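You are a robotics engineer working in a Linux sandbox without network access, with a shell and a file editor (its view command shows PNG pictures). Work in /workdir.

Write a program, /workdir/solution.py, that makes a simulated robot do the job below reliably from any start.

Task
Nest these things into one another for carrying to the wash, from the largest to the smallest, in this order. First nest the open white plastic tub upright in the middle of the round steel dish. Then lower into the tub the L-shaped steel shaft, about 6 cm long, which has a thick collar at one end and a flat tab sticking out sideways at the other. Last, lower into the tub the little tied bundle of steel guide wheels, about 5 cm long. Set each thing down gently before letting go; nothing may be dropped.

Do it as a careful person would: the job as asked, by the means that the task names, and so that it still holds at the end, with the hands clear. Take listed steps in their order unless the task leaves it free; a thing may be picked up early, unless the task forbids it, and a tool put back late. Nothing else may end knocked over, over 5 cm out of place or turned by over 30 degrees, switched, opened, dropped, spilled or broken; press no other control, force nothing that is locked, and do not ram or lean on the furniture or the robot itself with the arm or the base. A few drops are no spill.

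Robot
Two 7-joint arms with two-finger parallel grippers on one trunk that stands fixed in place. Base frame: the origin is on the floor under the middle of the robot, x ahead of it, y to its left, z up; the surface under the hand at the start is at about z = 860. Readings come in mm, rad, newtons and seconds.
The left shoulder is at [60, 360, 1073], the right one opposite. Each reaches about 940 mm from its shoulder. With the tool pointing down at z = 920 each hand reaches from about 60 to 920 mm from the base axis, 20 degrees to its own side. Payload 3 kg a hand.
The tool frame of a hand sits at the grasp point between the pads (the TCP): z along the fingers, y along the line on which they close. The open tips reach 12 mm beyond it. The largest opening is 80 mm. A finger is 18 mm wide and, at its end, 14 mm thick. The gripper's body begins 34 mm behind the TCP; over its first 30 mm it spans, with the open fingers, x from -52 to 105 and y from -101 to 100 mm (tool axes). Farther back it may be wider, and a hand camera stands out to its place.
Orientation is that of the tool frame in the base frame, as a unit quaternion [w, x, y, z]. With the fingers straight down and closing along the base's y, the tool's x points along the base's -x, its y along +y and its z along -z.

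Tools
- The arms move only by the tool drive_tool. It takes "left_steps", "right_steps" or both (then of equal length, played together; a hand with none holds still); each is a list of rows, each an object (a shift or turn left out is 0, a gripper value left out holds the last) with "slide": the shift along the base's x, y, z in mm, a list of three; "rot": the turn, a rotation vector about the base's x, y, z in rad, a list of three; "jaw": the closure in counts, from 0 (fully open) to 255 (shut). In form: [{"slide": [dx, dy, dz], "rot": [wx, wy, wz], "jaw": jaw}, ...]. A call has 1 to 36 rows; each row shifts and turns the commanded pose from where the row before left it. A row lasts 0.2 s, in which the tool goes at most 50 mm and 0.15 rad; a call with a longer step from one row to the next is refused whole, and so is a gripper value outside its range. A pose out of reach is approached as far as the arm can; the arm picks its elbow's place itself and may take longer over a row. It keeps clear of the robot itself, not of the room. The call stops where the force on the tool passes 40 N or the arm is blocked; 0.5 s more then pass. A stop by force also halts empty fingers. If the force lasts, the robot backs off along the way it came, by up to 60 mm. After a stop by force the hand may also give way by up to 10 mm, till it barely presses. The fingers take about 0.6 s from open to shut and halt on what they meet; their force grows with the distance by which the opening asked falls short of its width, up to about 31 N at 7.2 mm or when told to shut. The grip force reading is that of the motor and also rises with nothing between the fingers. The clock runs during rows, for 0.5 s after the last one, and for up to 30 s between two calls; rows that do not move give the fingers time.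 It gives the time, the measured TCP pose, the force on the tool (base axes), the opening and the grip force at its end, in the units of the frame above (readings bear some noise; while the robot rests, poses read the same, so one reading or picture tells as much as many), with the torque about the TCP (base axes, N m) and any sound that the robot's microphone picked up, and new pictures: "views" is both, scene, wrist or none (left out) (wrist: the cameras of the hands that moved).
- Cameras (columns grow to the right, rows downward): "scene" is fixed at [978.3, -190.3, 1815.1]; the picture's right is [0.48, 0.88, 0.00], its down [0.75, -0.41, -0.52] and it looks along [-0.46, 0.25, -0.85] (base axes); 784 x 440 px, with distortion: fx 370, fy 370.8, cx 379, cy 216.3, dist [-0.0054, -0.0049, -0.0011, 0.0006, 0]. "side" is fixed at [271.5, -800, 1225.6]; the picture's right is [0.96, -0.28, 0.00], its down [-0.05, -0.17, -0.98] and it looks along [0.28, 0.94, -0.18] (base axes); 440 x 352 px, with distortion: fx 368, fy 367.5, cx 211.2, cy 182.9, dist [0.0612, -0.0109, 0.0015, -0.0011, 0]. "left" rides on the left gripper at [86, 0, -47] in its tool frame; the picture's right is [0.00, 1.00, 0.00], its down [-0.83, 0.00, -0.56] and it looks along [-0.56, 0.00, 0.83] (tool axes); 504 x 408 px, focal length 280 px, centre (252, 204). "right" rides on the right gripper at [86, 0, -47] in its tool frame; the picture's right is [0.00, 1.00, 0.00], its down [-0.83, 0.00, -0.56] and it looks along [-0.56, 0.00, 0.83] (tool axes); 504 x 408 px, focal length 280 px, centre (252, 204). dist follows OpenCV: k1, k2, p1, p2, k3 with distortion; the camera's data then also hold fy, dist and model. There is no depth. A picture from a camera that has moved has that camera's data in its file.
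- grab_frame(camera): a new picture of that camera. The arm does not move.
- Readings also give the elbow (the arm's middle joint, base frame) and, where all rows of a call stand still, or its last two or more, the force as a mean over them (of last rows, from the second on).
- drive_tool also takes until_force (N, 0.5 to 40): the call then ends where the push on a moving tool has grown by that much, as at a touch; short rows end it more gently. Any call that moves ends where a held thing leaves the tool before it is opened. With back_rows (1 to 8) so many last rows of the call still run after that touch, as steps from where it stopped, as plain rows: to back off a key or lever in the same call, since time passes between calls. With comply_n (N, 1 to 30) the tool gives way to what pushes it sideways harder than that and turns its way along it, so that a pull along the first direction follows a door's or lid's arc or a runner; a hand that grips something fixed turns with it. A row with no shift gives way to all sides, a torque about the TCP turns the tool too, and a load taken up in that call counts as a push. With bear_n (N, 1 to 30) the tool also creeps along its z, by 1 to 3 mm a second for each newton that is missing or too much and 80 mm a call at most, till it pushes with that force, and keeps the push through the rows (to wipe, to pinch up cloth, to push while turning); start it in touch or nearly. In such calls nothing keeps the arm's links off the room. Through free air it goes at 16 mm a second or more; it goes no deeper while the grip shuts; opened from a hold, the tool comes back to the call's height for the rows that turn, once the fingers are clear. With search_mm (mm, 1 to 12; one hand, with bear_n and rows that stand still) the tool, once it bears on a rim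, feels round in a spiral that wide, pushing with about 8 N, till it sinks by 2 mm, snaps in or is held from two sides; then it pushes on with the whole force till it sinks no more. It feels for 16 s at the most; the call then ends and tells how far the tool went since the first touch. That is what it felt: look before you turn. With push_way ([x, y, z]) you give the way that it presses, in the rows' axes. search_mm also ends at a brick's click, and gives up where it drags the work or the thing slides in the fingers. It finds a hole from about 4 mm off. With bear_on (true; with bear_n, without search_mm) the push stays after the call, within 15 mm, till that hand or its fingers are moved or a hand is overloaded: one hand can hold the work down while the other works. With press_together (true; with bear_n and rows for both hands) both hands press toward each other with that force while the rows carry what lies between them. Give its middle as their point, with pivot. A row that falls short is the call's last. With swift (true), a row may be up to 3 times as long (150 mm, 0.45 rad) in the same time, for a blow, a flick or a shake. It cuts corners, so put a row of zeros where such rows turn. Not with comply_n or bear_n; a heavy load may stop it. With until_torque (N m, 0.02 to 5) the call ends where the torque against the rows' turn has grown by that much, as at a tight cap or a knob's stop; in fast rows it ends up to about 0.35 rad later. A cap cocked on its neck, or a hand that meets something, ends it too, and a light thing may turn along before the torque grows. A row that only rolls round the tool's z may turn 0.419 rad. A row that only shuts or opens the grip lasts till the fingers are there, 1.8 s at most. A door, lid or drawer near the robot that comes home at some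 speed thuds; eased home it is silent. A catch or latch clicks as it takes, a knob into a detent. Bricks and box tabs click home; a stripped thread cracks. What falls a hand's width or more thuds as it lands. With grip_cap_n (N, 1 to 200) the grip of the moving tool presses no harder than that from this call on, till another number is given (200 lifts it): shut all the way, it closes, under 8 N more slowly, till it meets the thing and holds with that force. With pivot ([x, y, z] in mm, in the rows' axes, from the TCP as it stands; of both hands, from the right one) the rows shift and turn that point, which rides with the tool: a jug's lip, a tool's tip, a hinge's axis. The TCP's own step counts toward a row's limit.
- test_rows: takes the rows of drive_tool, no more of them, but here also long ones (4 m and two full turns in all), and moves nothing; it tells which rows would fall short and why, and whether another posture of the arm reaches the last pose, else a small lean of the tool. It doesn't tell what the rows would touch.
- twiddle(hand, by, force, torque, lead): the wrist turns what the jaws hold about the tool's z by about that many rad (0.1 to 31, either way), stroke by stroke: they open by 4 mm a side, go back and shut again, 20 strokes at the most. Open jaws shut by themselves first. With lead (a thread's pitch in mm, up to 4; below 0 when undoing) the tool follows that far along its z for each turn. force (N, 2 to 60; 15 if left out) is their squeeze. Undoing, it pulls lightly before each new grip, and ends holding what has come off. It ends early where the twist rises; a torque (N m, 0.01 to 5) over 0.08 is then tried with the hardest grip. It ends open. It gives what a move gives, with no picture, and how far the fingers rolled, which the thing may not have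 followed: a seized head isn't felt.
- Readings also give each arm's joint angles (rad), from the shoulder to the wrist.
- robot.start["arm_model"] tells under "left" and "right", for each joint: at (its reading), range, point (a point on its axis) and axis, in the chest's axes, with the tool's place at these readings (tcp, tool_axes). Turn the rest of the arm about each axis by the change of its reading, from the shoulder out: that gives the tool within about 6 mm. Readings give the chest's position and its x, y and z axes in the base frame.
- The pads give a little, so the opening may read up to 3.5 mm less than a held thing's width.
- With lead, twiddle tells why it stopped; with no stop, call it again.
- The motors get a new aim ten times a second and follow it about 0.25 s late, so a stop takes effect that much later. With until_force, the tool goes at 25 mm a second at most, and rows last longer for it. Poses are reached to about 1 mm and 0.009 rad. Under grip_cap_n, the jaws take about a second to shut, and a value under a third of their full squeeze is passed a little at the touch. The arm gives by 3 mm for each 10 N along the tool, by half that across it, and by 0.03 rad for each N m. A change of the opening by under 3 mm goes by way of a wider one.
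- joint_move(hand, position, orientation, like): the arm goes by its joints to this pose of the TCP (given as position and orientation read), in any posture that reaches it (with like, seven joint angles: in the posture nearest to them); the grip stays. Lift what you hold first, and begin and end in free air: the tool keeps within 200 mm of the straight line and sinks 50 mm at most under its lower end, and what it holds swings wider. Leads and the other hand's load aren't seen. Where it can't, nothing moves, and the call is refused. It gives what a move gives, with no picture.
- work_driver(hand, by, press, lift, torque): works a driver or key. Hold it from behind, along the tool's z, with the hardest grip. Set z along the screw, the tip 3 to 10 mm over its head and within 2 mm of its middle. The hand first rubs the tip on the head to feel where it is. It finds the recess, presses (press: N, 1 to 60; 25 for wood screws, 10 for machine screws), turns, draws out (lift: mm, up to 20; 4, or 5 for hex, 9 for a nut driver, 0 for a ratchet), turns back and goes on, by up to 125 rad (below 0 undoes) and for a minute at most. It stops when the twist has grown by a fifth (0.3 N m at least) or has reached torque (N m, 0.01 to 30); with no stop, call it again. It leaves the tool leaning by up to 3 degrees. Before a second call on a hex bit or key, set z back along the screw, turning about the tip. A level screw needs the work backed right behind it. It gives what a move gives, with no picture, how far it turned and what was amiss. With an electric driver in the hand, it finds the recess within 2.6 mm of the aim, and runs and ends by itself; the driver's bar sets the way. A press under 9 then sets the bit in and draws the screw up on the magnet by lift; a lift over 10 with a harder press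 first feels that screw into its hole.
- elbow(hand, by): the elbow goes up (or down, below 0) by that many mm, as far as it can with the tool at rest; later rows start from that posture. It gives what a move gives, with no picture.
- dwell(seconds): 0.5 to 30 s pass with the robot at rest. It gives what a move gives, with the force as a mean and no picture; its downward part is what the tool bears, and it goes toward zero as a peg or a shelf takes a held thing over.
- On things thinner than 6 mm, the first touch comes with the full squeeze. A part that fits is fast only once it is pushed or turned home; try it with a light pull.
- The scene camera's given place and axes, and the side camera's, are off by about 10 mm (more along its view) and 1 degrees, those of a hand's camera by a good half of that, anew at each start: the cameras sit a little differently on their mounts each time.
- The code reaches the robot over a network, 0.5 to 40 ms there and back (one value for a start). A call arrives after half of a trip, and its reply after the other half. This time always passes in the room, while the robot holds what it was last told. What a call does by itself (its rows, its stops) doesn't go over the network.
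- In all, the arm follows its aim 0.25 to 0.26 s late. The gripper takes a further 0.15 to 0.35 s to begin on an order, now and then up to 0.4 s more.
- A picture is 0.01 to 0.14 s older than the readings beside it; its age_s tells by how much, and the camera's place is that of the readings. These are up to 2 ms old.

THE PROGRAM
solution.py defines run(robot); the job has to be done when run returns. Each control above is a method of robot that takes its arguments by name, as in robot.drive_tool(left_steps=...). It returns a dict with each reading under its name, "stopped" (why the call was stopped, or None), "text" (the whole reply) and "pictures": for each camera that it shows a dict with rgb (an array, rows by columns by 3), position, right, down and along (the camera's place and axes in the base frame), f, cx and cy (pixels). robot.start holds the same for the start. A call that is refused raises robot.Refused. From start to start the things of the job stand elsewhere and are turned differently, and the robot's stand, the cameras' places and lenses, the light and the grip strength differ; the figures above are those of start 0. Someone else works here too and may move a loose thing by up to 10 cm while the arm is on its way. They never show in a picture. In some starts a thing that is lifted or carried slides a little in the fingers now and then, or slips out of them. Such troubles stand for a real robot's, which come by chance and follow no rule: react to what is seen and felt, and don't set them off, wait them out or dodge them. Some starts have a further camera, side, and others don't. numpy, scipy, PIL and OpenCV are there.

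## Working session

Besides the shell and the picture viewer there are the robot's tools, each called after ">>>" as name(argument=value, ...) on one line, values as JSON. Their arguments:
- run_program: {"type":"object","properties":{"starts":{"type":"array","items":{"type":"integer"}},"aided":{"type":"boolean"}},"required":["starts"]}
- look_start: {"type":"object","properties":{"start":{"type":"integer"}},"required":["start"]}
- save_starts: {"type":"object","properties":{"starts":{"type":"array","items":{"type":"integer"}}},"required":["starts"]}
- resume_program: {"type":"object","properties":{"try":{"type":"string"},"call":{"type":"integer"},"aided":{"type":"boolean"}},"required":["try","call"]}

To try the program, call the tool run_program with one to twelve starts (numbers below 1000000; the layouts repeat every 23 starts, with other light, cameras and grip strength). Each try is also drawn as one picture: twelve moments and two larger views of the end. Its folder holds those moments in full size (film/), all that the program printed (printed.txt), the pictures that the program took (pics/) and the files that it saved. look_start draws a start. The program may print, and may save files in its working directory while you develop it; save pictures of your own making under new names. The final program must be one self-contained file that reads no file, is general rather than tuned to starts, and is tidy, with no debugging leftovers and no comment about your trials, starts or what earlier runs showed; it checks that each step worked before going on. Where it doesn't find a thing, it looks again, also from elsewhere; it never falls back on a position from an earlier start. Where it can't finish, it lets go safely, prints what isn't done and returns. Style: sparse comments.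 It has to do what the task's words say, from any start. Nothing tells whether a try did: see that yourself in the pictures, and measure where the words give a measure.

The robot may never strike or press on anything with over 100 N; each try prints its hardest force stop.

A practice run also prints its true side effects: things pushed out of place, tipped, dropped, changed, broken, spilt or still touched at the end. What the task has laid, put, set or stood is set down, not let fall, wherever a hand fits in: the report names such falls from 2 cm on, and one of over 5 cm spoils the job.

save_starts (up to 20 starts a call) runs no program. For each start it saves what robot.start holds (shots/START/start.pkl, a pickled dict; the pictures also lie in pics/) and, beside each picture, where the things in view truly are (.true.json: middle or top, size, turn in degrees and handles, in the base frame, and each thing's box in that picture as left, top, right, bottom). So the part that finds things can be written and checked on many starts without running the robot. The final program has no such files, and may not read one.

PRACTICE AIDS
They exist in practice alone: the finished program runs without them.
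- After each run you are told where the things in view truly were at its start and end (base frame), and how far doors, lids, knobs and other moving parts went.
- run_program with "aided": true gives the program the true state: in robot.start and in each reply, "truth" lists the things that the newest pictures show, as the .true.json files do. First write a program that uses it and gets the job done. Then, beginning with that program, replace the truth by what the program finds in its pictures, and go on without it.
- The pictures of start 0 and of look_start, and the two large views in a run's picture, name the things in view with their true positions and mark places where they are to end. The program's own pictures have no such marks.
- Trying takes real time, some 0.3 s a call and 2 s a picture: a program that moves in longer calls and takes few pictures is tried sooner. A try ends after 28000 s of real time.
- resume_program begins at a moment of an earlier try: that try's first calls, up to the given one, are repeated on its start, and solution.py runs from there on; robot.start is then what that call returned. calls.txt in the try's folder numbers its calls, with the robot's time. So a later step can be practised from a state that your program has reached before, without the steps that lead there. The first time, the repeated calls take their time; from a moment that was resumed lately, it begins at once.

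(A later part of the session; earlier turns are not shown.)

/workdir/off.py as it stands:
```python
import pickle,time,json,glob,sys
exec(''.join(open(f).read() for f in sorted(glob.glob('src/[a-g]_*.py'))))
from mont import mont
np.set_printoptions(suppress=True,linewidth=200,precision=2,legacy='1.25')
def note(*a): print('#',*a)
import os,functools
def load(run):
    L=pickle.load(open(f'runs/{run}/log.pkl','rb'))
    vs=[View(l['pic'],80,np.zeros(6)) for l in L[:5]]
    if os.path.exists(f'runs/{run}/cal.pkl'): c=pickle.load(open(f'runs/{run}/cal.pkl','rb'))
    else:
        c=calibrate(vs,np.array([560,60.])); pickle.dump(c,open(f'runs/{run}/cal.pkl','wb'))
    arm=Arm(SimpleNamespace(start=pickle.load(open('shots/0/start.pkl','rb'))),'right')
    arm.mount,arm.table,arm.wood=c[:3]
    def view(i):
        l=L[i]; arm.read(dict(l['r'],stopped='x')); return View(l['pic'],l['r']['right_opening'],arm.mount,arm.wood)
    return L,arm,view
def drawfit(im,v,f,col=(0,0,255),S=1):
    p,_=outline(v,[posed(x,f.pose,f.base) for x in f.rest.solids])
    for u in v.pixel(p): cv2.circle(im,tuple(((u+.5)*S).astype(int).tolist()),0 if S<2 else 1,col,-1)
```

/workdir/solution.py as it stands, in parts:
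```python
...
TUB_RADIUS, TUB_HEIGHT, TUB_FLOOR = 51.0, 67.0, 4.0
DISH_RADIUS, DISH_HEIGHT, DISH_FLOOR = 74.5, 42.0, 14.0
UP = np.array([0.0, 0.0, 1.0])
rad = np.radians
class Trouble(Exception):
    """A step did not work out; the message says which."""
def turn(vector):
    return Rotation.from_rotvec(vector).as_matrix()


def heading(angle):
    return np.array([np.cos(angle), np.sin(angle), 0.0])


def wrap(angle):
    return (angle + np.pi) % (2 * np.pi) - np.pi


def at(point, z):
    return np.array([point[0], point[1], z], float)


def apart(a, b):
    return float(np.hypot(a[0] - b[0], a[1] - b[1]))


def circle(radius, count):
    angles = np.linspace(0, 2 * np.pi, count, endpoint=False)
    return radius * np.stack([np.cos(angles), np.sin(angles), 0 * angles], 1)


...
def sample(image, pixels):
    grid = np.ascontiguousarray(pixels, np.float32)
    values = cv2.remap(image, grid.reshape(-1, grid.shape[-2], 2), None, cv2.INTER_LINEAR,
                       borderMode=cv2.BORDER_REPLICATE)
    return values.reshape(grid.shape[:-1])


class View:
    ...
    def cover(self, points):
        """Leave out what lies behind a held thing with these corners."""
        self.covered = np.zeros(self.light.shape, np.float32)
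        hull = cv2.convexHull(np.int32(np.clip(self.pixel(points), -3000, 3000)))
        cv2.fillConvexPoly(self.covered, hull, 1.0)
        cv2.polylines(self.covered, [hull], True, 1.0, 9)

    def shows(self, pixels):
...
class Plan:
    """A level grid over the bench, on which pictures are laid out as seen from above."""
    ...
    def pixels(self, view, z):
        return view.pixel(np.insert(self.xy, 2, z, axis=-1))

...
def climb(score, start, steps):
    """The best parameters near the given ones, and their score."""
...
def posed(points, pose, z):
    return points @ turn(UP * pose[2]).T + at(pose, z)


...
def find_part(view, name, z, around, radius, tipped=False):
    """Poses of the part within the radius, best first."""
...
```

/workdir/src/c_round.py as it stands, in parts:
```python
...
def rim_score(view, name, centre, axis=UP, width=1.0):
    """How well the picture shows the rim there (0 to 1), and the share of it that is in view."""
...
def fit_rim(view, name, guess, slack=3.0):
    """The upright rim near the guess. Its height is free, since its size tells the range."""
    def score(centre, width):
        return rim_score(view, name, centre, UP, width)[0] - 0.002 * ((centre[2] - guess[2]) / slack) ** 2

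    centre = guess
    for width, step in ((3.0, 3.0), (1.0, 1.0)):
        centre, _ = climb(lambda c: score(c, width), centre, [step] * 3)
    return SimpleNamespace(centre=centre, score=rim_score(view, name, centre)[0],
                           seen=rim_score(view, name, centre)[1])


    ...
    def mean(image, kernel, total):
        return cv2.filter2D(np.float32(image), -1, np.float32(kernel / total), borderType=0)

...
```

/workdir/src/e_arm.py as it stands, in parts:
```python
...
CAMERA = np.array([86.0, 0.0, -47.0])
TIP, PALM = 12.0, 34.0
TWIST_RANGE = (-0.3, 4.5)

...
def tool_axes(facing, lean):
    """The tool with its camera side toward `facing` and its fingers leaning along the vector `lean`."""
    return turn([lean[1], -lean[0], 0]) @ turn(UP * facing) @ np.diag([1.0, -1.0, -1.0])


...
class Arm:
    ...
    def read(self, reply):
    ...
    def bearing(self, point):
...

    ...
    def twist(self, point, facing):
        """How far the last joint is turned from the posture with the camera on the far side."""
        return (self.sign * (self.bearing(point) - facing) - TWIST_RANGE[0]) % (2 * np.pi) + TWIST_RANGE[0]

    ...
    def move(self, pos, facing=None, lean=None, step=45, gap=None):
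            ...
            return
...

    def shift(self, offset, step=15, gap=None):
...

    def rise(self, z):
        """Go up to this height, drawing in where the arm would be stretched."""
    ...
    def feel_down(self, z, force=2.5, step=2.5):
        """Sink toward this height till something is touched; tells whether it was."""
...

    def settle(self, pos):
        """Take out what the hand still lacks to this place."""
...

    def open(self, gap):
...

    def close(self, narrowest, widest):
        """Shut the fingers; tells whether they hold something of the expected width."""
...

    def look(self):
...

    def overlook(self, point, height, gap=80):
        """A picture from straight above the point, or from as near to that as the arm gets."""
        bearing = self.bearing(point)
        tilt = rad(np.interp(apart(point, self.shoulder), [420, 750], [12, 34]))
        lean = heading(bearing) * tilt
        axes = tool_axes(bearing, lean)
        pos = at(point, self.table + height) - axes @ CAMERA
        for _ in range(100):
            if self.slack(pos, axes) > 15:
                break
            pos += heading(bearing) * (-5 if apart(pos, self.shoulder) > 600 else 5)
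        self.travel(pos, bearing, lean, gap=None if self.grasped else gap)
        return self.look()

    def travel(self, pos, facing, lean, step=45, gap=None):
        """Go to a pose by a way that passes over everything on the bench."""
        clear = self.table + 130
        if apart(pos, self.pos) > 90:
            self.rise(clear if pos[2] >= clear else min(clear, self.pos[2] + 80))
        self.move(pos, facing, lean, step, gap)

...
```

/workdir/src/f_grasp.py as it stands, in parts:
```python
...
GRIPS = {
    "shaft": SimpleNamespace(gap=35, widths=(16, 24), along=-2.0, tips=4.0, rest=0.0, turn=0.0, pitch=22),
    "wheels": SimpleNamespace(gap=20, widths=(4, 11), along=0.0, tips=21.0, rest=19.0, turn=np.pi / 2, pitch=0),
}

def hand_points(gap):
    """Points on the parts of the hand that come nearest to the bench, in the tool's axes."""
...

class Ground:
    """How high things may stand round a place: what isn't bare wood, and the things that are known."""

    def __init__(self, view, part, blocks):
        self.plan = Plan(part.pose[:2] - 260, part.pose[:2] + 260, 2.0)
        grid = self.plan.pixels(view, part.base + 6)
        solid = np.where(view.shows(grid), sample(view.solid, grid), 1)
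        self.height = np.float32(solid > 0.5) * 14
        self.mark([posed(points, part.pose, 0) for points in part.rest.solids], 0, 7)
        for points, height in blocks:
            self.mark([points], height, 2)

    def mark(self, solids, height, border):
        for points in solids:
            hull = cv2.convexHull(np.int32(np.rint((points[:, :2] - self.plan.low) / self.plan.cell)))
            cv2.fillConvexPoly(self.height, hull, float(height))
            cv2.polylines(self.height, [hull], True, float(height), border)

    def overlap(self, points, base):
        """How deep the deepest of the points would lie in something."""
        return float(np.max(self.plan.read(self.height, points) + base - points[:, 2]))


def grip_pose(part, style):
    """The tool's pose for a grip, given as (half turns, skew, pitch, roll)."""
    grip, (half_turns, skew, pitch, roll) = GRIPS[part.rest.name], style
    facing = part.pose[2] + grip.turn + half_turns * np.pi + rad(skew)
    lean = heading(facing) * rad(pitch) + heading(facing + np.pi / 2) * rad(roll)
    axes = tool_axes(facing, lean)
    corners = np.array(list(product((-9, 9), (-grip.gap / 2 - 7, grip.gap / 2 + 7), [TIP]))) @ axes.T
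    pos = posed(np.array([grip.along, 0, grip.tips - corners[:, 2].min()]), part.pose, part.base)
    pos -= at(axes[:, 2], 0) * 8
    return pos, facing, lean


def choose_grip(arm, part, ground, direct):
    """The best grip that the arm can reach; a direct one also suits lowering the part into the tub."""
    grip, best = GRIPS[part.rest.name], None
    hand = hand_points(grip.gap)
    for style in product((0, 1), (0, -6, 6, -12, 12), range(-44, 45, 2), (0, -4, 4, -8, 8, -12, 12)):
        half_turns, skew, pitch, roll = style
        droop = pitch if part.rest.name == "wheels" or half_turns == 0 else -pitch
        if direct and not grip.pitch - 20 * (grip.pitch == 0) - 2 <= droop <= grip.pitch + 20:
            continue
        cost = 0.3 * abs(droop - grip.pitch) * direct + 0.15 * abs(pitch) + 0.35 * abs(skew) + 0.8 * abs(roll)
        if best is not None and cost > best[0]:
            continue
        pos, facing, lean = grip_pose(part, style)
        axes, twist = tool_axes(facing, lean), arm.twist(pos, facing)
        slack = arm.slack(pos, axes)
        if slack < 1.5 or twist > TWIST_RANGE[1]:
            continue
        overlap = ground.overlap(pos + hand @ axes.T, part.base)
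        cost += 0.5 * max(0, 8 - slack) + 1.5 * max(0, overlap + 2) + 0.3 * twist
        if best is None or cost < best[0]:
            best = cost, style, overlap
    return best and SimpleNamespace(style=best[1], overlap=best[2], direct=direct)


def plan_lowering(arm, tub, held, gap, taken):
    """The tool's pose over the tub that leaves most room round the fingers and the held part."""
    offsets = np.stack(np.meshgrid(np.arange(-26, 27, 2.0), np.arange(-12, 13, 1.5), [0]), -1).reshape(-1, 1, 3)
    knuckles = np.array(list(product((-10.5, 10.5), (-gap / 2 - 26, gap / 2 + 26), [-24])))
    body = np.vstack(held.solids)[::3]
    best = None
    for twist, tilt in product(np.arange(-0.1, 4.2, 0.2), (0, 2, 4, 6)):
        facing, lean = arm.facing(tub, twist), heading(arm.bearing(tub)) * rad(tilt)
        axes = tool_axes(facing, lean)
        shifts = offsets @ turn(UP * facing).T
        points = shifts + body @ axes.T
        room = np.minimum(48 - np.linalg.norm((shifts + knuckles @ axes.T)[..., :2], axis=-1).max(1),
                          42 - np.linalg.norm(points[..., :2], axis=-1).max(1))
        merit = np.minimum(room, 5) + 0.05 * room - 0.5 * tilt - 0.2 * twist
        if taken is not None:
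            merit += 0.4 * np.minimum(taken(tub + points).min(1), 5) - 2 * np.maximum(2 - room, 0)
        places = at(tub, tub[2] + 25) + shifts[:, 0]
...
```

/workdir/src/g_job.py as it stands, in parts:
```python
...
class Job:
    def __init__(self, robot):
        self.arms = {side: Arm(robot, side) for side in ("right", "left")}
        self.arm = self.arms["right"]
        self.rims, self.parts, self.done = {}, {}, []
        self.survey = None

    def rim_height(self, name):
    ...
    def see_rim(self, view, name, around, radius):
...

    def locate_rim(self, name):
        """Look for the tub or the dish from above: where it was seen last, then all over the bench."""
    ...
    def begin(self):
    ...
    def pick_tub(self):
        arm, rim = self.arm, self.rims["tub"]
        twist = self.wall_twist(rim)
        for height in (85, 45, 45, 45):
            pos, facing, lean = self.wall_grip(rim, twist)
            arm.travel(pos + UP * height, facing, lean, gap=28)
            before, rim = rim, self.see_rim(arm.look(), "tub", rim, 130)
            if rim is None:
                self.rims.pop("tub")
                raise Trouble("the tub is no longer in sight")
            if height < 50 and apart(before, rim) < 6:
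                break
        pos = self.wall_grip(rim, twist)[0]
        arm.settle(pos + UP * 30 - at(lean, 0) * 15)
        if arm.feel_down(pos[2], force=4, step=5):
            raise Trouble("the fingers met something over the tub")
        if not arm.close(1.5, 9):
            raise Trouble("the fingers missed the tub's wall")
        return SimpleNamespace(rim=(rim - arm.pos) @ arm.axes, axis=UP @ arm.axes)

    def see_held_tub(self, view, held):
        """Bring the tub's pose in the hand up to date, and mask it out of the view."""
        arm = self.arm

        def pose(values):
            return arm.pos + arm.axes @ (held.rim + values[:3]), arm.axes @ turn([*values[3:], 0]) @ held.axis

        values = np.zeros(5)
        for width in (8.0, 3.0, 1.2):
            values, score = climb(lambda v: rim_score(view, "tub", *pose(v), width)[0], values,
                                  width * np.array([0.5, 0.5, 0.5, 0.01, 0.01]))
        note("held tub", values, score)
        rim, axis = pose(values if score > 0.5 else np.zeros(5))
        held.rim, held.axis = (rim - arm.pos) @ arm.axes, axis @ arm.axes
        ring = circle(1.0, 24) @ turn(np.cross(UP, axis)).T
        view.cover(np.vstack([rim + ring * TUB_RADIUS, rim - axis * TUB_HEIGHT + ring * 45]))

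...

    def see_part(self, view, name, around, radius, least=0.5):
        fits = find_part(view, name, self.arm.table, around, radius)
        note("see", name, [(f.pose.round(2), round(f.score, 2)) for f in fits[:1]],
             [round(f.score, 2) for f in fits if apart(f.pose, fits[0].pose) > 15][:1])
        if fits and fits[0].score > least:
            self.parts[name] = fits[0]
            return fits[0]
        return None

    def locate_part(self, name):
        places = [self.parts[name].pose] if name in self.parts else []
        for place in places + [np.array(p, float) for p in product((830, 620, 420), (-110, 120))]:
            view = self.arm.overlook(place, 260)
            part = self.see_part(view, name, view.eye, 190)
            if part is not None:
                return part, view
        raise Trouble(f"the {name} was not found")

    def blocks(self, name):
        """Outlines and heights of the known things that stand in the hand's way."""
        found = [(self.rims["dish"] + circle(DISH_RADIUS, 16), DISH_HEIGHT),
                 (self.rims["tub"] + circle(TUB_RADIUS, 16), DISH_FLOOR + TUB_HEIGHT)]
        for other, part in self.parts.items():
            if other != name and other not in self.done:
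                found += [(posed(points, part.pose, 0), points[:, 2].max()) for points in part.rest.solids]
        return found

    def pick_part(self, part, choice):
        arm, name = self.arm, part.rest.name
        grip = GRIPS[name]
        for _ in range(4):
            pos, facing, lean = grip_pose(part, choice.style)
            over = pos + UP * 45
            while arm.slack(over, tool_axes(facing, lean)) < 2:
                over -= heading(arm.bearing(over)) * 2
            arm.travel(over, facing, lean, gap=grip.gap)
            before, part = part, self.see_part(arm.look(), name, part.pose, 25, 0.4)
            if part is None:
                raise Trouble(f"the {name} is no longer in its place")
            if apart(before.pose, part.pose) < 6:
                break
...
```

```bash
cd /workdir; python3 - <<'E'
import re
def sub(f,a,b,cnt=1):
    s=open(f).read(); assert a in s,(f,a); open(f,'w').write(s.replace(a,b,cnt))
f='src/c_round.py'
sub(f,'''    centre = guess
    for width, step in ((3.0, 3.0), (1.0, 1.0)):
        centre, _ = climb(lambda c: score(c, width), centre, [step] * 3)
    return SimpleNamespace(centre=centre, score=rim_score(view, name, centre)[0],
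                           seen=rim_score(view, name, centre)[1])
''','''    rough, _ = climb(lambda c: score(c, 3.0), guess, [3.0] * 3)
    near = max((guess + shift for shift in product(*[(-2.4, -1.2, 0, 1.2, 2.4)] * 2, (-1.5, 1.5))),
               key=lambda c: score(c, 1.0))
    centre, _ = max((climb(lambda c: score(c, 1.0), start, [1.0] * 3) for start in (rough, near)),
                    key=lambda fit: fit[1])
    rating, seen = rim_score(view, name, centre)
    return SimpleNamespace(centre=centre, score=rating, seen=seen)
''')
f='src/e_arm.py'
sub(f,"TWIST_RANGE = (-0.3, 4.5)","TWIST_RANGE = (-0.2, 4.4)")
sub(f,"return (self.sign * (self.bearing(point) - facing) - TWIST_RANGE[0]) % (2 * np.pi) + TWIST_RANGE[0]",
"middle = np.mean(TWIST_RANGE)\n        return middle + wrap(self.sign * (self.bearing(point) - facing) - middle)")
s=open(f).read()
a=s.index("    def overlook("); b=s.index("    def travel(")
s=s[:a]+'''    def overlook(self, point, height):
        """A picture from straight above the point, or from as near to that as the arm gets."""
        reach, outward = apart(point, self.shoulder), heading(self.bearing(point))
        facing = self.facing(point, np.interp(reach, [400, 780], [2.8, 0.1]))
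        lean = heading(facing) * rad(np.interp(reach, [680, 780], [18, 34]))
        axes = tool_axes(facing, lean)
        pos = at(point, self.table + height) - axes @ CAMERA
        for _ in range(100):
            if self.slack(pos, axes) > 15:
                break
            pos += outward * (-5 if reach > 500 else 5)
        self.travel(pos, facing, lean, gap=None if self.grasped else 80)
        self.unwind()
        return self.look()

    def unwind(self):
        """Where the shoulder's joints have wandered toward their ends, bring them back; the hand stays."""
        if self.grasped or max(abs(self.joints[0]), abs(self.joints[2])) < 1.6:
            return
        pos, facing, lean = self.aim
        like = [0, abs(self.joints[1]), self.bearing(pos), self.joints[3], 0, self.joints[5],
                self.sign * (self.twist(pos, facing) - np.pi)]
        x, y, z, w = Rotation.from_matrix(tool_axes(facing, lean)).as_quat()
        try:
            self.read(self.robot.joint_move(hand=self.side, position=pos.tolist(), orientation=[w, x, y, z],
                                            like=[float(q) for q in like]))
        except self.robot.Refused:
            pass

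'''+s[b:]
open(f,'w').write(s)

f='src/f_grasp.py'
sub(f,'gap=35, widths=(16, 24), along=-2.0, tips=4.0','gap=33, widths=(16, 24), along=-1.0, tips=1.5')
sub(f,'tips=21.0, rest=19.0','tips=18.5, rest=17.0')
s=open(f).read()
a=s.index("class Ground"); b=s.index("def grip_pose")
s=s[:a]+'''class Ground:
    """What stands round a part: clutter, which is whatever isn't bare wood, and the known things."""

    def __init__(self, view, part, blocks):
        self.plan, self.base = Plan(part.pose[:2] - 260, part.pose[:2] + 260, 2.0), part.base
        grid = self.plan.pixels(view, part.base + 6)
        self.clutter = np.float32(np.where(view.shows(grid), sample(view.solid, grid), 1) > 0.5) * 14
        self.known = np.full_like(self.clutter, -100)
        for points in part.rest.solids:
            self.mark(self.clutter, posed(points, part.pose, 0), 0, 7)
        for points, height in blocks:
            self.mark(self.known, points, height, 2)

    def mark(self, heights, points, height, border):
        hull = cv2.convexHull(np.int32(np.rint((points[:, :2] - self.plan.low) / self.plan.cell)))
        cv2.fillConvexPoly(heights, hull, float(height))
        cv2.polylines(heights, [hull], True, float(height), border)

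    def overlaps(self, points):
        """How deep the points would lie in the clutter, in sum, and in a known thing, at most."""
        clutter, known = (self.plan.read(h, points) + self.base - points[:, 2] for h in (self.clutter, self.known))
        return float(np.maximum(clutter, 0).sum()), float(known.max())


'''+s[b:]
a=s.index("def choose_grip")
s=s[:a]+'''def choose_grip(arm, part, ground, direct):
    """The best grip that the arm can reach; a direct one also suits lowering the part into the tub."""
    grip, best = GRIPS[part.rest.name], None
    hand = hand_points(grip.gap)
    for style in product((0, 1), (0, -6, 6, -12, 12), range(-44, 45, 2), (0, -4, 4)):
        half_turns, skew, pitch, roll = style
        droop = -pitch if part.rest.name == "shaft" and half_turns else pitch
        if direct and not grip.droops[0] <= droop <= grip.droops[1]:
            continue
        cost = 0.3 * abs(droop - grip.droop) * direct + 0.1 * abs(pitch) + 0.3 * abs(skew) + 0.9 * abs(roll)
        if best is not None and cost > best.cost:
            continue
        pos, facing, lean = grip_pose(part, style)
        axes, twist = tool_axes(facing, lean), arm.twist(pos, facing)
        slack = arm.slack(pos, axes)
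        if slack < 1.5 or not TWIST_RANGE[0] < twist < TWIST_RANGE[1]:
            continue
        clutter, known = ground.overlaps(pos + hand @ axes.T)
        cost += 0.5 * max(0, 8 - slack) + 0.06 * clutter + 1.5 * max(0, known + 4) + 0.3 * abs(twist)
        if known < 0 and (best is None or cost < best.cost):
            best = SimpleNamespace(cost=cost, style=style, direct=direct)
    return best


def plan_lowering(arm, tub, held, gap, taken):
    """The tool's pose over the tub that leaves most room round the fingers and the held part."""
    offsets = np.stack(np.meshgrid(np.arange(-28, 29, 2.0), np.arange(-12, 13, 1.5), [0]), -1).reshape(-1, 1, 3)
    knuckles = np.array(list(product((-10.5, 10.5), (-gap / 2 - 26, gap / 2 + 26), [-24])))
    body = np.vstack(held.solids)[::3]
    floor = Plan((-80, -80), (80, 80), 1.0)
    free = np.ones(floor.xy.shape[:2], np.uint8)
    for points in taken:
        cv2.fillConvexPoly(free, cv2.convexHull(np.int32(np.rint(points[:, :2] - floor.low))), 0)
    space = cv2.distanceTransform(free, cv2.DIST_L2, 5) - cv2.distanceTransform(1 - free, cv2.DIST_L2, 5)
    best = None
    for twist, tilt in product(np.arange(0.6, 4.1, 0.15), (0, 2, 4, 6)):
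        facing, lean = arm.facing(tub, twist), heading(arm.bearing(tub)) * rad(tilt)
        axes = tool_axes(facing, lean)
        shifts = offsets @ turn(UP * facing).T
        points = shifts + body @ axes.T
        room = np.minimum(48 - np.linalg.norm((shifts + knuckles @ axes.T)[..., :2], axis=-1).max(1),
                          42 - np.linalg.norm(points[..., :2], axis=-1).max(1))
        merit = np.minimum(room, 5) + 0.05 * room - 2 * np.maximum(1.5 - room, 0) - 0.5 * tilt - 0.1 * twist
        merit += np.minimum(floor.read(space, points).min(1), 6)
        slack = arm.slack(tub + UP * 25 + shifts[:, 0], axes)
        merit -= 0.2 * np.maximum(12 - slack, 0) + 100 * (slack < 2)
        index = int(np.argmax(merit))
        if best is None or merit[index] > best[0]:
            best = merit[index], shifts[index, 0], facing, lean
    return best[1:] if best[0] > -50 else None
'''
s=s.replace("turn=0.0, pitch=22","turn=0.0,\n                             droop=18, droops=(12, 38)").replace("turn=np.pi / 2, pitch=0","turn=np.pi / 2,\n                              droop=0, droops=(-22, 22)")
open(f,'w').write(s)

f='src/g_job.py'
s=open(f).read()
s=s.replace("for height in (85, 45, 45, 45):","for height in (85, 45, 45, 45, 45, 45):").replace("if height < 50 and apart(before, rim) < 6:","if height < 50 and apart(before, rim) < 4:")
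s=s.replace("values if score > 0.5","values if score > 0.3")
a=s.index("    def see_part("); 
s=s[:a]+'''    def see_part(self, view, name, around, radius, least=0.5):
        fits = find_part(view, name, self.arm.table, around, radius)
        note("see", name, [(f.pose.round(2), round(f.score, 2)) for f in fits[:1]], [round(f.score, 2) for f in fits if apart(f.pose, fits[0].pose) > 15][:1])
        if fits and fits[0].score > least:
            self.parts[name] = fits[0]
            return fits[0]
        return None

    def locate_part(self, name):
        places = [self.parts[name].pose] if name in self.parts else []
        for place in places + [np.array(p, float) for p in product((830, 620, 420), (-110, 120))]:
            view = self.arm.overlook(place, 260)
            part = self.see_part(view, name, view.eye, 190)
            if part is not None:
                return part, view
        raise Trouble(f"the {name} was not found")

    def blocks(self, name):
        """Outlines and heights of the known things that stand in the hand's way."""
        found = [(self.rims["dish"] + circle(DISH_RADIUS, 16), DISH_HEIGHT),
                 (self.rims["tub"] + circle(TUB_RADIUS, 16), DISH_FLOOR + TUB_HEIGHT)]
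        for other, part in self.parts.items():
            if other != name and other not in self.done:
                found += [(posed(points, part.pose, 0), points[:, 2].max()) for points in part.rest.solids]
        return found

    def pick_part(self, part, choice):
        arm, name = self.arm, part.rest.name
        grip = GRIPS[name]
        for _ in range(4):
            pos, facing, lean = grip_pose(part, choice.style)
            over = pos + UP * 45
            while arm.slack(over, tool_axes(facing, lean)) < 2:
                over -= heading(arm.bearing(over)) * 2
            arm.travel(over, facing, lean, gap=grip.gap)
            before, part = part, self.see_part(arm.look(), name, part.pose, 25, 0.4)
            if part is None:
                raise Trouble(f"the {name} is no longer in its place")
            if apart(before.pose, part.pose) < 6:
                break
        part.pose[2] = before.pose[2] + wrap(2 * (part.pose[2] - before.pose[2])) / 2
        pos, facing, lean = grip_pose(part, choice.style)
        arm.move(pos + UP * 16, facing, lean, step=15)
        arm.settle(pos + UP * 15)
        back = grip.tips - grip.rest
        touched = arm.feel_down(pos[2] - back - 9, force=2, step=2)
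        note("pick", name, choice.style, touched, arm.pos - pos, arm.look() and "")
        if arm.pos[2] > pos[2] + 6:
            raise Trouble(f"the fingers met something over the {name}")
        sunk = arm.pos[2] + back - pos[2]
        arm.settle(pos + UP * sunk)
        if not arm.close(*grip.widths):
            raise Trouble(f"the fingers missed the {name}")
        note("closed", arm.gap, arm.pos - pos, arm.look() and "")
        squared = part.pose + [0, 0, rad(choice.style[1])]
        solids = [(posed(points, squared, part.base + sunk) - arm.pos) @ arm.axes for points in part.rest.solids]
        held = SimpleNamespace(name=name, solids=solids, rest=part.rest, facing=facing, lean=lean, yaw=squared[2])
        arm.rise(arm.pos[2] + 55)
        note("lifted", arm.look() and "")
        return held

    def lower_part(self, held):
        arm = self.arm
        tub = self.rims["tub"]
        gap = arm.gap + 6
        plan = plan_lowering(arm, tub, held, gap, self.inside)
        if plan is None:
            raise Trouble("the tub is out of reach")
        offset, facing, lean = plan
        depth = -(np.vstack(held.solids) @ tool_axes(facing, lean).T)[:, 2].min()
        over = tub + offset + UP * (depth + 18)
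        toward = at(arm.pos - over, 0) / apart(arm.pos, over)
        arm.move(over + toward * min(140, apart(arm.pos, over) / 2), facing, lean, step=30)
        for _ in range(6):
            arm.move(tub + offset + UP * (depth + 18), facing, lean, step=30)
            view = arm.look()
            view.cover(arm.pos + np.vstack(held.solids) @ arm.axes.T)
            before, tub = tub, self.see_rim(view, "tub", tub, 130)
            if tub is None:
                tub = self.locate_rim("tub")
            elif apart(before, tub) < 5:
                break
        else:
            raise Trouble("the tub was not seen under the hand")
        lowest = tub + offset - UP * PALM
        floor = tub + offset + UP * (depth + TUB_FLOOR - TUB_HEIGHT)
        arm.settle(at(floor, tub[2] + depth + 5))
        touched = arm.feel_down(max(floor[2], lowest[2]) + 12, force=3, step=5)
        touched = touched or arm.feel_down(lowest[2] - 5, force=2, step=1.5)
        note("lower", held.name, offset @ turn(UP * facing), facing, lean, depth, touched, arm.pos - floor, arm.pos - lowest, arm.look() and "")
        self.inside = [arm.pos - tub + points @ arm.axes.T for points in held.solids[:2]]
        arm.open(gap)
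        note("opened", arm.look() and "")
        arm.shift(UP * 65)
        self.done.append(held.name)
        note("after", arm.look() and "")

    def nest_part(self, name):
        part, view = self.locate_part(name)
        if name == "shaft":
            self.see_part(view, "wheels", view.eye, 190)
        choice = choose_grip(self.arm, part, Ground(view, part, self.blocks(name)), True)
        note("choice", choice)
        if choice is None:
            raise Trouble("no grip")
        self.lower_part(self.pick_part(part, choice))

    def work(self):
        self.begin()
        for step in (self.nest_tub, lambda: self.nest_part("shaft"), lambda: self.nest_part("wheels")):
            for _ in range(2):
                try:
                    step()
                    break
                except Trouble as trouble:
                    print(trouble)
                    note("TROUBLE", trouble, self.arm.look() and "")
                    if self.arm.grasped:
                        raise
                    self.arm.open(min(80, self.arm.gap + 12))
                    self.arm.rise(self.arm.table + 150)
        self.arm.overlook(self.rims["tub"], 300)


def run(robot):
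    job = Job(robot)
    try:
        job.work()
    except Trouble as trouble:
        print("Not done:", trouble)
'''
s=s.replace("        self.survey = None\n","        self.survey, self.inside = None, []\n")
open(f,'w').write(s)
E
cat > build.sh <<'E'
cd /workdir
if [ "$1" = final ]; then cat src/[a-g]_*.py | grep -v '^ *note(' > solution.py; else cat src/[a-g]_*.py src/z_debug.py > solution.py; fi
python3 -m py_compile solution.py
E
sed -i "s/\[:110\]/.replace('stopped in row','STOP').replace('(right hand): ','').replace('the force on the tool changed by as much as was asked; the commanded pose now','touch#').split('#')[0][:200]/" src/z_debug.py
sh build.sh
cat > nt.sh <<'E'
# usage: sh nt.sh RUN [from] [to]
sed -n "${2:-13},${3:-400}p" runs/$1/notes.txt | sed 's/<nest_part//; s/<nest_tub//; s/<<lambda>//; s/<travel//; s/<shift//; s/\.0\b//g; s/, /,/g;s/  */ /g' | cut -c1-${4:-210}
E
cat > ev.sh <<'E'
# only notes, truth changes and odd stops
for r in "$@"; do echo "== $r"; grep -E "^#|\('|STOP [0-9]+ [^t]|STOP [0-9]+ th|reach|heard|sound|joint_move|unwind" runs/$r/notes.txt | grep -vE "^# (lifted|opened|after)" | sed 's/<nest_part//; s/<nest_tub//; s/<<lambda>//; s/<travel//; s/<shift//; s/look<//; s/\.0\b//g; s/, /,/g;s/  */ /g; s/array//g; s/namespace//' | cut -c1-230; done
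E
cat > t9.py <<'E'
exec(open('off.py').read())
for run,i in (('007_start0',12),('007_start2',11)):
  L,arm,view=load(run)
  v=view(i)
  sh=find_part(v,'shaft',arm.table,v.eye,190)[0]; wh=find_part(v,'wheels',arm.table,v.eye,190)[0]
  for dx in (-50,0,50):
    s2=SimpleNamespace(**vars(sh)); w2=SimpleNamespace(**vars(wh)); 
    arm.shoulder=np.array([60-dx,-360,1073.])
    t=time.time()
    print(run,dx,choose_grip(arm,sh,Ground(v,sh,[(posed(p,wh.pose,0),p[:,2].max()) for p in wh.rest.solids]),True),choose_grip(arm,sh,Ground(v,sh,[]),True),choose_grip(arm,wh,Ground(v,wh,[]),True),time.time()-t)
E
python3 t9.py
```

```text
007_start0 -50 namespace(cost=2.736621000752219, style=(0, 0, 18, 0), direct=True) namespace(cost=2.736621000752219, style=(0, 0, 18, 0), direct=True) namespace(cost=0.10072668813650458, style=(1, 0, 0, 0), direct=True) 0.032106637954711914
007_start0 0 namespace(cost=6.73093980107237, style=(0, 0, 28, 0), direct=True) namespace(cost=6.73093980107237, style=(0, 0, 28, 0), direct=True) namespace(cost=4.0941889859388265, style=(1, 0, 10, 0), direct=True) 0.07274866104125977
007_start0 50 None None namespace(cost=13.184040408387279, style=(1, 6, 22, 0), direct=True) 0.320507287979126
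007_start2 -50 namespace(cost=2.5408041692915724, style=(0, 0, 18, 0), direct=True) namespace(cost=2.5408041692915724, style=(0, 0, 18, 0), direct=True) namespace(cost=0.05850457586791626, style=(1, 0, 0, 0), direct=True) 0.04699993133544922
007_start2 0 namespace(cost=2.5367195505739604, style=(0, 0, 18, 0), direct=True) namespace(cost=2.5367195505739604, style=(0, 0, 18, 0), direct=True) namespace(cost=0.8537695003275674, style=(1, 0, 2, 0), direct=True) 0.04618954658508301
007_start2 50 namespace(cost=9.431547995224154, style=(0, 0, 36, 0), direct=True) namespace(cost=9.431547995224154, style=(0, 0, 36, 0), direct=True) namespace(cost=6.206296005004943, style=(1, 0, 14, 0), direct=True) 0.15125465393066406
```

>>> run_program(starts=[0,1,3,4,5,10], aided=true)

```text
start 0: the program ran to its end; ended at 121 s after 85 calls; force stops 0; side effects: none; picture: runs/008_start0/film.png
truly, at the start (base frame, mm): screw tub middle [425.0, -8.0, 894.0], turned 23.0 degrees; steel parts dish middle [347.0, 283.0, 881.0], turned -86.0 degrees; flag shaft middle [904.0, -74.0, 869.0], turned -9.0 degrees; tied guide wheels middle [835.0, -70.0, 875.0], turned 97.0 degrees; lifting lever middle [629.0, 521.0, 1044.0], turned to 0.0 degrees (shut 0.0, open 30.0); bagged timing belt middle [677.0, -259.0, 865.0], turned 6.0 degrees; bagged timing belt middle [670.0, -130.0, 865.0], turned 16.0 degrees; bagged timing belt middle [709.0, -177.0, 863.0], turned -22.0 degrees; bagged timing belt top middle [731.0, -260.0, 863.0], turned to 0.0 degrees (shut 0.0, open 70.0); bagged timing belt middle [666.0, -58.0, 867.0], turned -11.0 degrees; bagged timing belt top middle [717.0, -116.0, 863.0], turned to 0.0 degrees (shut 0.0, open 70.0); bagged timing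 belt top middle [753.0, -199.0, 862.0], turned to 0.0 degrees (shut 0.0, open 70.0); bagged guide strips middle [756.0, 169.0, 864.0], turned 14.0 degrees; bagged adjusting bolt middle [723.0, 112.0, 865.0], turned -7.0 degrees; bagged timing belt top middle [718.0, -65.0, 866.0], turned to 0.0 degrees (shut 0.0, open 70.0); bagged guide strips top middle [795.0, 181.0, 862.0], turned to 0.0 degrees (shut 0.0, open 70.0)
truly, at the end (base frame, mm): screw tub middle [348.0, 283.0, 908.0], turned 46.0 degrees; steel parts dish middle [347.0, 283.0, 881.0], turned -86.0 degrees; flag shaft middle [347.0, 294.0, 885.0], turned 38.0 degrees; tied guide wheels middle [341.0, 310.0, 895.0], turned 24.0 degrees; lifting lever middle [629.0, 521.0, 1044.0], turned to 0.0 degrees (shut 0.0, open 30.0); gauge spindle middle [639.0, 585.0, 998.0], slid to -0.0 (shut 0.0, open 30.0)
truly, parts that move: lifting lever turns from 0 (shut) to 30 (open) degrees: 0 at the start, 0 to 0 on the way, 0 at the end; bagged timing belt top turns from 0 (shut) to 70 (open) degrees: 0 at the start, 0 to 0 on the way, 0 at the end; bagged timing belt top turns from 0 (shut) to 70 (open) degrees: 0 at the start, 0 to 0 on the way, 0 at the end; bagged timing belt top turns from 0 (shut) to 70 (open) degrees: 0 at the start, 0 to 0 on the way, 0 at the end; bagged timing belt top turns from 0 (shut) to 70 (open) degrees: 0 at the start, 0 to 0 on the way, 0 at the end; bagged guide strips top turns from 0 (shut) to 70 (open) degrees: 0 at the start, 0 to 0 on the way, 0 at the end; bagged timing belt top turns from 0 (shut) to 70 (open) degrees: -0 at the start, -0 to -0 on the way, -0 at the end; bagged timing belt top turns from 0 (shut) to 70 (open) degrees: -0 at the start, -0 to -0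 on the way, -0 at the end

start 1: the program ran to its end; ended at 126 s after 89 calls; force stops 0; side effects: none; picture: runs/008_start1/film.png
truly, at the start (base frame, mm): screw tub middle [395.0, -57.0, 894.0], turned 85.0 degrees; steel parts dish middle [521.0, 312.0, 881.0], turned 101.0 degrees; flag shaft middle [904.0, -74.0, 869.0], turned -9.0 degrees; tied guide wheels middle [835.0, -70.0, 875.0], turned 97.0 degrees; bagged timing belt middle [677.0, -259.0, 865.0], turned 6.0 degrees; bagged timing belt middle [709.0, -177.0, 863.0], turned -22.0 degrees; bagged timing belt middle [670.0, -130.0, 865.0], turned 16.0 degrees; bagged timing belt top middle [731.0, -260.0, 863.0], turned to 0.0 degrees (shut 0.0, open 70.0); lifting lever middle [629.0, 521.0, 1044.0], turned to 0.0 degrees (shut 0.0, open 30.0); bagged timing belt top middle [753.0, -199.0, 862.0], turned to 0.0 degrees (shut 0.0, open 70.0); bagged timing belt top middle [717.0, -116.0, 863.0], turned to 0.0 degrees (shut 0.0, open 70.0); bagged timing belt top middle [786.0, -249.0, 862.0], turned to -0.0 degrees (shut 0.0, open 70.0); bagged timing belt middle [666.0, -58.0, 867.0], turned -11.0 degrees; bagged timing belt top middle [718.0, -65.0, 866.0], turned to 0.0 degrees (shut 0.0, open 70.0); bagged timing belt top middle [801.0, -211.0, 861.0], turned to -0.0 degrees (shut 0.0, open 70.0); bagged timing belt top middle [764.0, -104.0, 861.0], turned to -0.0 degrees (shut 0.0, open 70.0)
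truly, at the end (base frame, mm): screw tub middle [516.0, 295.0, 908.0], turned 97.0 degrees; steel parts dish middle [521.0, 311.0, 881.0], turned 101.0 degrees; flag shaft middle [517.0, 308.0, 885.0], turned 27.0 degrees; tied guide wheels middle [512.0, 324.0, 895.0], turned 9.0 degrees; lifting lever middle [629.0, 521.0, 1044.0], turned to 0.0 degrees (shut 0.0, open 30.0); bagged adjusting bolt middle [723.0, 112.0, 865.0], turned -7.0 degrees; bagged guide strips middle [756.0, 169.0, 864.0], turned 14.0 degrees; long adjusting screw middle [708.0, 44.0, 866.0], turned -33.0 degrees; gauge spindle middle [639.0, 585.0, 998.0], slid to -0.0 (shut 0.0, open 30.0); short adjusting bolt middle [708.0, 36.0, 864.0], turned -25.0 degrees; round spring post middle [728.0, 66.0, 862.0], turned -174.0 degrees; round spring post middle [742.0, 79.0, 862.0], turned 171.0 degrees; long adjusting screw middle [728.0, 60.0, 863.0], turned -173.0 degrees; short adjusting bolt middle [690.0, 10.0, 863.0], turned -112.0 degrees; hex spring post middle [750.0, 72.0, 863.0], turned -9.0 degrees; hex spring post middle [696.0, 3.0, 863.0], turned -109.0 degrees
truly, parts that move: bagged timing belt top turns from 0 (shut) to 70 (open) degrees: 0 at the start, 0 to 0 on the way, 0 at the end; lifting lever turns from 0 (shut) to 30 (open) degrees: 0 at the start, 0 to 0 on the way, 0 at the end; bagged timing belt top turns from 0 (shut) to 70 (open) degrees: 0 at the start, 0 to 0 on the way, 0 at the end; bagged timing belt top turns from 0 (shut) to 70 (open) degrees: 0 at the start, 0 to 0 on the way, 0 at the end; bagged timing belt top turns from 0 (shut) to 70 (open) degrees: -0 at the start, -0 to -0 on the way, -0 at the end; bagged timing belt top turns from 0 (shut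) to 70 (open) degrees: 0 at the start, 0 to 0 on the way, 0 at the end; bagged timing belt top turns from 0 (shut) to 70 (open) degrees: -0 at the start, -0 to -0 on the way, -0 at the end; bagged timing belt top turns from 0 (shut) to 70 (open) degrees: -0 at the start, -0 to -0 on the way, -0 at the end

start 3: the program ran to its end; ended at 128 s after 94 calls; force stops 0; side effects: none; picture: runs/008_start3/film.png
truly, at the start (base frame, mm): screw tub middle [458.0, -45.0, 894.0], turned 91.0 degrees; steel parts dish middle [412.0, 289.0, 881.0], turned -85.0 degrees; flag shaft middle [904.0, -124.0, 869.0], turned -9.0 degrees; tied guide wheels middle [835.0, -120.0, 875.0], turned 97.0 degrees; lifting lever middle [629.0, 471.0, 1044.0], turned to 0.0 degrees (shut 0.0, open 30.0); bagged timing belt middle [670.0, -180.0, 865.0], turned 16.0 degrees; bagged timing belt middle [666.0, -108.0, 867.0], turned -11.0 degrees; bagged timing belt top middle [717.0, -166.0, 863.0], turned to 0.0 degrees (shut 0.0, open 70.0); bagged timing belt middle [709.0, -227.0, 863.0], turned -22.0 degrees; bagged timing belt middle [677.0, -308.0, 865.0], turned 6.0 degrees; bagged timing belt top middle [718.0, -114.0, 866.0], turned to 0.0 degrees (shut 0.0, open 70.0); hex spring post middle [696.0, -46.0, 863.0], turned -109.0 degrees; short adjusting bolt middle [690.0, -40.0, 863.0], turned -112.0 degrees; socket screw middle [702.0, -40.0, 865.0], turned 71.0 degrees; socket screw middle [707.0, -52.0, 862.0], turned 83.0 degrees; socket screw middle [705.0, -28.0, 862.0], turned 113.0 degrees
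truly, at the end (base frame, mm): screw tub middle [408.0, 283.0, 908.0], turned 115.0 degrees; steel parts dish middle [412.0, 289.0, 881.0], turned -85.0 degrees; flag shaft middle [410.0, 297.0, 885.0], turned 33.0 degrees; tied guide wheels middle [401.0, 310.0, 895.0], turned 16.0 degrees; lifting lever middle [629.0, 471.0, 1044.0], turned to 0.0 degrees (shut 0.0, open 30.0); gauge spindle middle [639.0, 535.0, 998.0], slid to -0.0 (shut 0.0, open 30.0)
truly, parts that move: lifting lever turns from 0 (shut) to 30 (open) degrees: 0 at the start, 0 to 0 on the way, 0 at the end; bagged timing belt top turns from 0 (shut) to 70 (open) degrees: 0 at the start, 0 to 0 on the way, 0 at the end; bagged timing belt top turns from 0 (shut) to 70 (open) degrees: 0 at the start, 0 to 0 on the way, 0 at the end; gauge spindle slides from 0 (shut) to 30 (open) mm: -0 at the start, -0 to -0 on the way, -0 at the end; gauge zero key slides from 0 (shut) to 2 (open) mm: -0 at the start, -0 to -0 on the way, -0 at the end; bagged timing belt top turns from 0 (shut) to 70 (open) degrees: 0 at the start, 0 to 0 on the way, 0 at the end; bagged timing belt top turns from 0 (shut) to 70 (open) degrees: 0 at the start, 0 to 0 on the way, 0 at the end; bagged timing belt top turns from 0 (shut) to 70 (open) degrees: -0 at the start, -0 to -0 on the way, -0 at the end

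start 4: the program ran to its end; ended at 116 s after 86 calls; force stops 0; side effects: none; picture: runs/008_start4/film.png
truly, at the start (base frame, mm): screw tub middle [357.0, -113.0, 894.0], turned 112.0 degrees; steel parts dish middle [399.0, 113.0, 881.0], turned 169.0 degrees; flag shaft middle [854.0, -124.0, 869.0], turned -9.0 degrees; tied guide wheels middle [785.0, -120.0, 875.0], turned 97.0 degrees; bagged timing belt middle [627.0, -308.0, 865.0], turned 6.0 degrees; bagged timing belt top middle [681.0, -310.0, 863.0], turned to 0.0 degrees (shut 0.0, open 70.0); bagged adjusting bolt middle [673.0, 62.0, 865.0], turned -7.0 degrees; bagged guide strips middle [706.0, 119.0, 864.0], turned 14.0 degrees; bagged timing belt middle [659.0, -227.0, 863.0], turned -22.0 degrees; bagged adjusting bolt top middle [711.0, 59.0, 863.0], turned to 0.3 degrees (shut 0.0, open 70.0); socket screw middle [720.0, 82.0, 862.0], turned 157.0 degrees; bagged timing belt top middle [736.0, -299.0, 862.0], turned to -0.0 degrees (shut 0.0, open 70.0); bagged timing belt top middle [703.0, -249.0, 862.0], turned to 0.0 degrees (shut 0.0, open 70.0); long adjusting screw middle [658.0, -6.0, 866.0], turned -33.0 degrees; round spring post middle [692.0, 29.0, 862.0], turned 171.0 degrees; round spring post middle [678.0, 16.0, 862.0], turned -174.0 degrees
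truly, at the end (base frame, mm): screw tub middle [394.0, 117.0, 908.0], turned -163.0 degrees; steel parts dish middle [399.0, 113.0, 881.0], turned 169.0 degrees; flag shaft middle [398.0, 129.0, 885.0], turned 27.0 degrees; tied guide wheels middle [390.0, 143.0, 895.0], turned 11.0 degrees; lifting lever middle [579.0, 471.0, 1044.0], turned to 0.0 degrees (shut 0.0, open 30.0); gauge spindle middle [589.0, 535.0, 998.0], slid to -0.0 (shut 0.0, open 30.0); bagged adjusting bolt middle [673.0, 62.0, 865.0], turned -7.0 degrees; long adjusting screw middle [658.0, -6.0, 866.0], turned -33.0 degrees; short adjusting bolt middle [658.0, -14.0, 864.0], turned -25.0 degrees; short adjusting bolt middle [640.0, -40.0, 863.0], turned -112.0 degrees; hex spring post middle [646.0, -46.0, 863.0], turned -109.0 degrees; socket screw middle [655.0, -28.0, 862.0], turned 113.0 degrees; round spring post middle [678.0, 16.0, 862.0], turned -174.0 degrees; socket screw middle [652.0, -40.0, 865.0], turned 71.0 degrees; bagged guide strips middle [706.0, 119.0, 864.0], turned 14.0 degrees; long adjusting screw middle [678.0, 10.0, 863.0], turned -173.0 degrees
truly, parts that move: bagged timing belt top turns from 0 (shut) to 70 (open) degrees: 0 at the start, 0 to 0 on the way, 0 at the end; bagged adjusting bolt top turns from 0 (shut) to 70 (open) degrees: 0.3 at the start, 0.3 to 0.3 on the way, 0.3 at the end; bagged timing belt top turns from 0 (shut) to 70 (open) degrees: -0 at the start, -0 to -0 on the way, -0 at the end; bagged timing belt top turns from 0 (shut) to 70 (open) degrees: 0 at the start, 0 to 0 on the way, 0 at the end; bagged timing belt top turns from 0 (shut) to 70 (open) degrees: -0 at the start, -0 to -0 on the way, -0 at the end; bagged timing belt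 top turns from 0 (shut) to 70 (open) degrees: 0 at the start, 0 to 0 on the way, 0 at the end; lifting lever turns from 0 (shut) to 30 (open) degrees: 0 at the start, 0 to 0 on the way, 0 at the end; gauge spindle slides from 0 (shut) to 30 (open) mm: -0 at the start, -0 to -0 on the way, -0 at the end

start 5: the program ran to its end; ended at 115 s after 85 calls; force stops 0; side effects: none; picture: runs/008_start5/film.png
truly, at the start (base frame, mm): screw tub middle [458.0, 21.0, 894.0], turned -30.0 degrees; steel parts dish middle [347.0, 201.0, 881.0], turned 105.0 degrees; flag shaft middle [904.0, -124.0, 869.0], turned -9.0 degrees; tied guide wheels middle [835.0, -120.0, 875.0], turned 97.0 degrees; lifting lever middle [629.0, 471.0, 1044.0], turned to 0.0 degrees (shut 0.0, open 30.0); gauge spindle middle [639.0, 535.0, 998.0], slid to -0.0 (shut 0.0, open 30.0); gauge zero key middle [630.0, 535.0, 985.0], slid to -0.0 (shut 0.0, open 2.0); bagged timing belt middle [670.0, -180.0, 865.0], turned 16.0 degrees; bagged timing belt middle [666.0, -108.0, 867.0], turned -11.0 degrees; bagged timing belt middle [709.0, -227.0, 863.0], turned -22.0 degrees; bagged timing belt top middle [717.0, -166.0, 863.0], turned to 0.0 degrees (shut 0.0, open 70.0); bagged timing belt middle [677.0, -309.0, 865.0], turned 6.0 degrees; bagged timing belt top middle [718.0, -115.0, 866.0], turned to 0.0 degrees (shut 0.0, open 70.0); bagged timing belt top middle [753.0, -249.0, 862.0], turned to 0.0 degrees (shut 0.0, open 70.0); bagged timing belt top middle [731.0, -310.0, 863.0], turned to 0.0 degrees (shut 0.0, open 70.0); hex spring post middle [696.0, -47.0, 863.0], turned -109.0 degrees
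truly, at the end (base frame, mm): screw tub middle [343.0, 194.0, 908.0], turned -13.0 degrees; steel parts dish middle [347.0, 201.0, 881.0], turned 105.0 degrees; flag shaft middle [344.0, 205.0, 885.0], turned 37.0 degrees; tied guide wheels middle [335.0, 222.0, 895.0], turned 18.0 degrees; lifting lever middle [629.0, 471.0, 1044.0], turned to 0.0 degrees (shut 0.0, open 30.0); gauge spindle middle [639.0, 535.0, 998.0], slid to -0.0 (shut 0.0, open 30.0); gauge zero key middle [630.0, 535.0, 985.0], slid to -0.0 (shut 0.0, open 2.0)
truly, parts that move: lifting lever turns from 0 (shut) to 30 (open) degrees: 0 at the start, 0 to 0 on the way, 0 at the end; gauge spindle slides from 0 (shut) to 30 (open) mm: -0 at the start, -0 to -0 on the way, -0 at the end; gauge zero key slides from 0 (shut) to 2 (open) mm: -0 at the start, -0 to -0 on the way, -0 at the end; bagged timing belt top turns from 0 (shut) to 70 (open) degrees: 0 at the start, 0 to 0 on the way, 0 at the end; bagged timing belt top turns from 0 (shut) to 70 (open) degrees: 0 at the start, 0 to 0 on the way, 0 at the end; bagged timing belt top turns from 0 (shut) to 70 (open) degrees: 0 at the start, 0 to 0 on the way, 0 at the end; bagged timing belt top turns from 0 (shut) to 70 (open) degrees: 0 at the start, 0 to 0 on the way, 0 at the end; bagged timing belt top turns from 0 (shut) to 70 (open) degrees: -0 at the start, -0 to -0 on the way, -0 at the end

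start 10: the program ran to its end; ended at 49 s after 35 calls; force stops 0; side effects: tub is still touched; picture: runs/008_start10/film.png
truly, at the start (base frame, mm): screw tub middle [511.0, -64.0, 894.0], turned -68.0 degrees; steel parts dish middle [428.0, 220.0, 881.0], turned -71.0 degrees; flag shaft middle [954.0, -174.0, 869.0], turned -9.0 degrees; tied guide wheels middle [885.0, -170.0, 875.0], turned 97.0 degrees; lifting lever middle [679.0, 421.0, 1044.0], turned to 0.0 degrees (shut 0.0, open 30.0); bagged guide strips middle [806.0, 69.0, 864.0], turned 14.0 degrees; bagged adjusting bolt middle [773.0, 12.0, 865.0], turned -7.0 degrees; bagged guide strips top middle [845.0, 81.0, 862.0], turned to 0.0 degrees (shut 0.0, open 70.0); socket screw middle [820.0, 32.0, 862.0], turned 157.0 degrees; bagged pink foam middle [878.0, 153.0, 871.0], turned -92.0 degrees; bagged adjusting bolt top middle [811.0, 9.0, 863.0], turned to 0.3 degrees (shut 0.0, open 70.0); bagged pink foam top middle [877.0, 109.0, 864.0], turned to 0.0 degrees (shut 0.0, open 70.0); socket screw middle [839.0, 20.0, 862.0], turned -95.0 degrees; round spring post middle [792.0, -21.0, 862.0], turned 171.0 degrees; socket screw middle [834.0, 9.0, 864.0], turned -16.0 degrees; round spring post middle [778.0, -34.0, 862.0], turned -174.0 degrees
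truly, at the end (base frame, mm): screw tub middle [423.0, 213.0, 913.0], turned -45.0 degrees; steel parts dish middle [428.0, 220.0, 881.0], turned -71.0 degrees; flag shaft middle [954.0, -174.0, 869.0], turned -9.0 degrees; tied guide wheels middle [885.0, -170.0, 875.0], turned 97.0 degrees; lifting lever middle [679.0, 421.0, 1044.0], turned to 0.0 degrees (shut 0.0, open 30.0); bagged adjusting bolt middle [773.0, 12.0, 865.0], turned -7.0 degrees; long adjusting screw middle [758.0, -56.0, 866.0], turned -33.0 degrees; bagged guide strips middle [806.0, 69.0, 864.0], turned 14.0 degrees; gauge spindle middle [689.0, 485.0, 998.0], slid to -0.0 (shut 0.0, open 30.0); short adjusting bolt middle [758.0, -64.0, 864.0], turned -25.0 degrees; short adjusting bolt middle [740.0, -90.0, 863.0], turned -112.0 degrees; round spring post middle [778.0, -34.0, 862.0], turned -174.0 degrees; socket screw middle [755.0, -78.0, 862.0], turned 113.0 degrees; round spring post middle [792.0, -21.0, 862.0], turned 171.0 degrees; hex spring post middle [746.0, -96.0, 863.0], turned -109.0 degrees; long adjusting screw middle [778.0, -40.0, 863.0], turned -173.0 degrees
truly, parts that move: lifting lever turns from 0 (shut) to 30 (open) degrees: 0 at the start, 0 to 0 on the way, 0 at the end; bagged guide strips top turns from 0 (shut) to 70 (open) degrees: 0 at the start, 0 to 0 on the way, 0 at the end; bagged adjusting bolt top turns from 0 (shut) to 70 (open) degrees: 0.3 at the start, 0.3 to 0.3 on the way, 0.3 at the end; bagged pink foam top turns from 0 (shut) to 70 (open) degrees: 0 at the start, 0 to 0 on the way, 0 at the end; bagged timing belt top turns from 0 (shut) to 70 (open) degrees: 0 at the start, 0 to 0 on the way, 0 at the end; gauge spindle slides from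 0 (shut) to 30 (open) mm: -0 at the start, -0 to -0 on the way, -0 at the end; bagged timing belt top turns from 0 (shut) to 70 (open) degrees: 0 at the start, 0 to 0 on the way, 0 at the end; bagged timing belt top turns from 0 (shut) to 70 (open) degrees: 0 at the start, 0 to 0 on the way, 0 at the end
the tub did not meet the dish's floor
Not done: the tub did not meet the dish's floor
```

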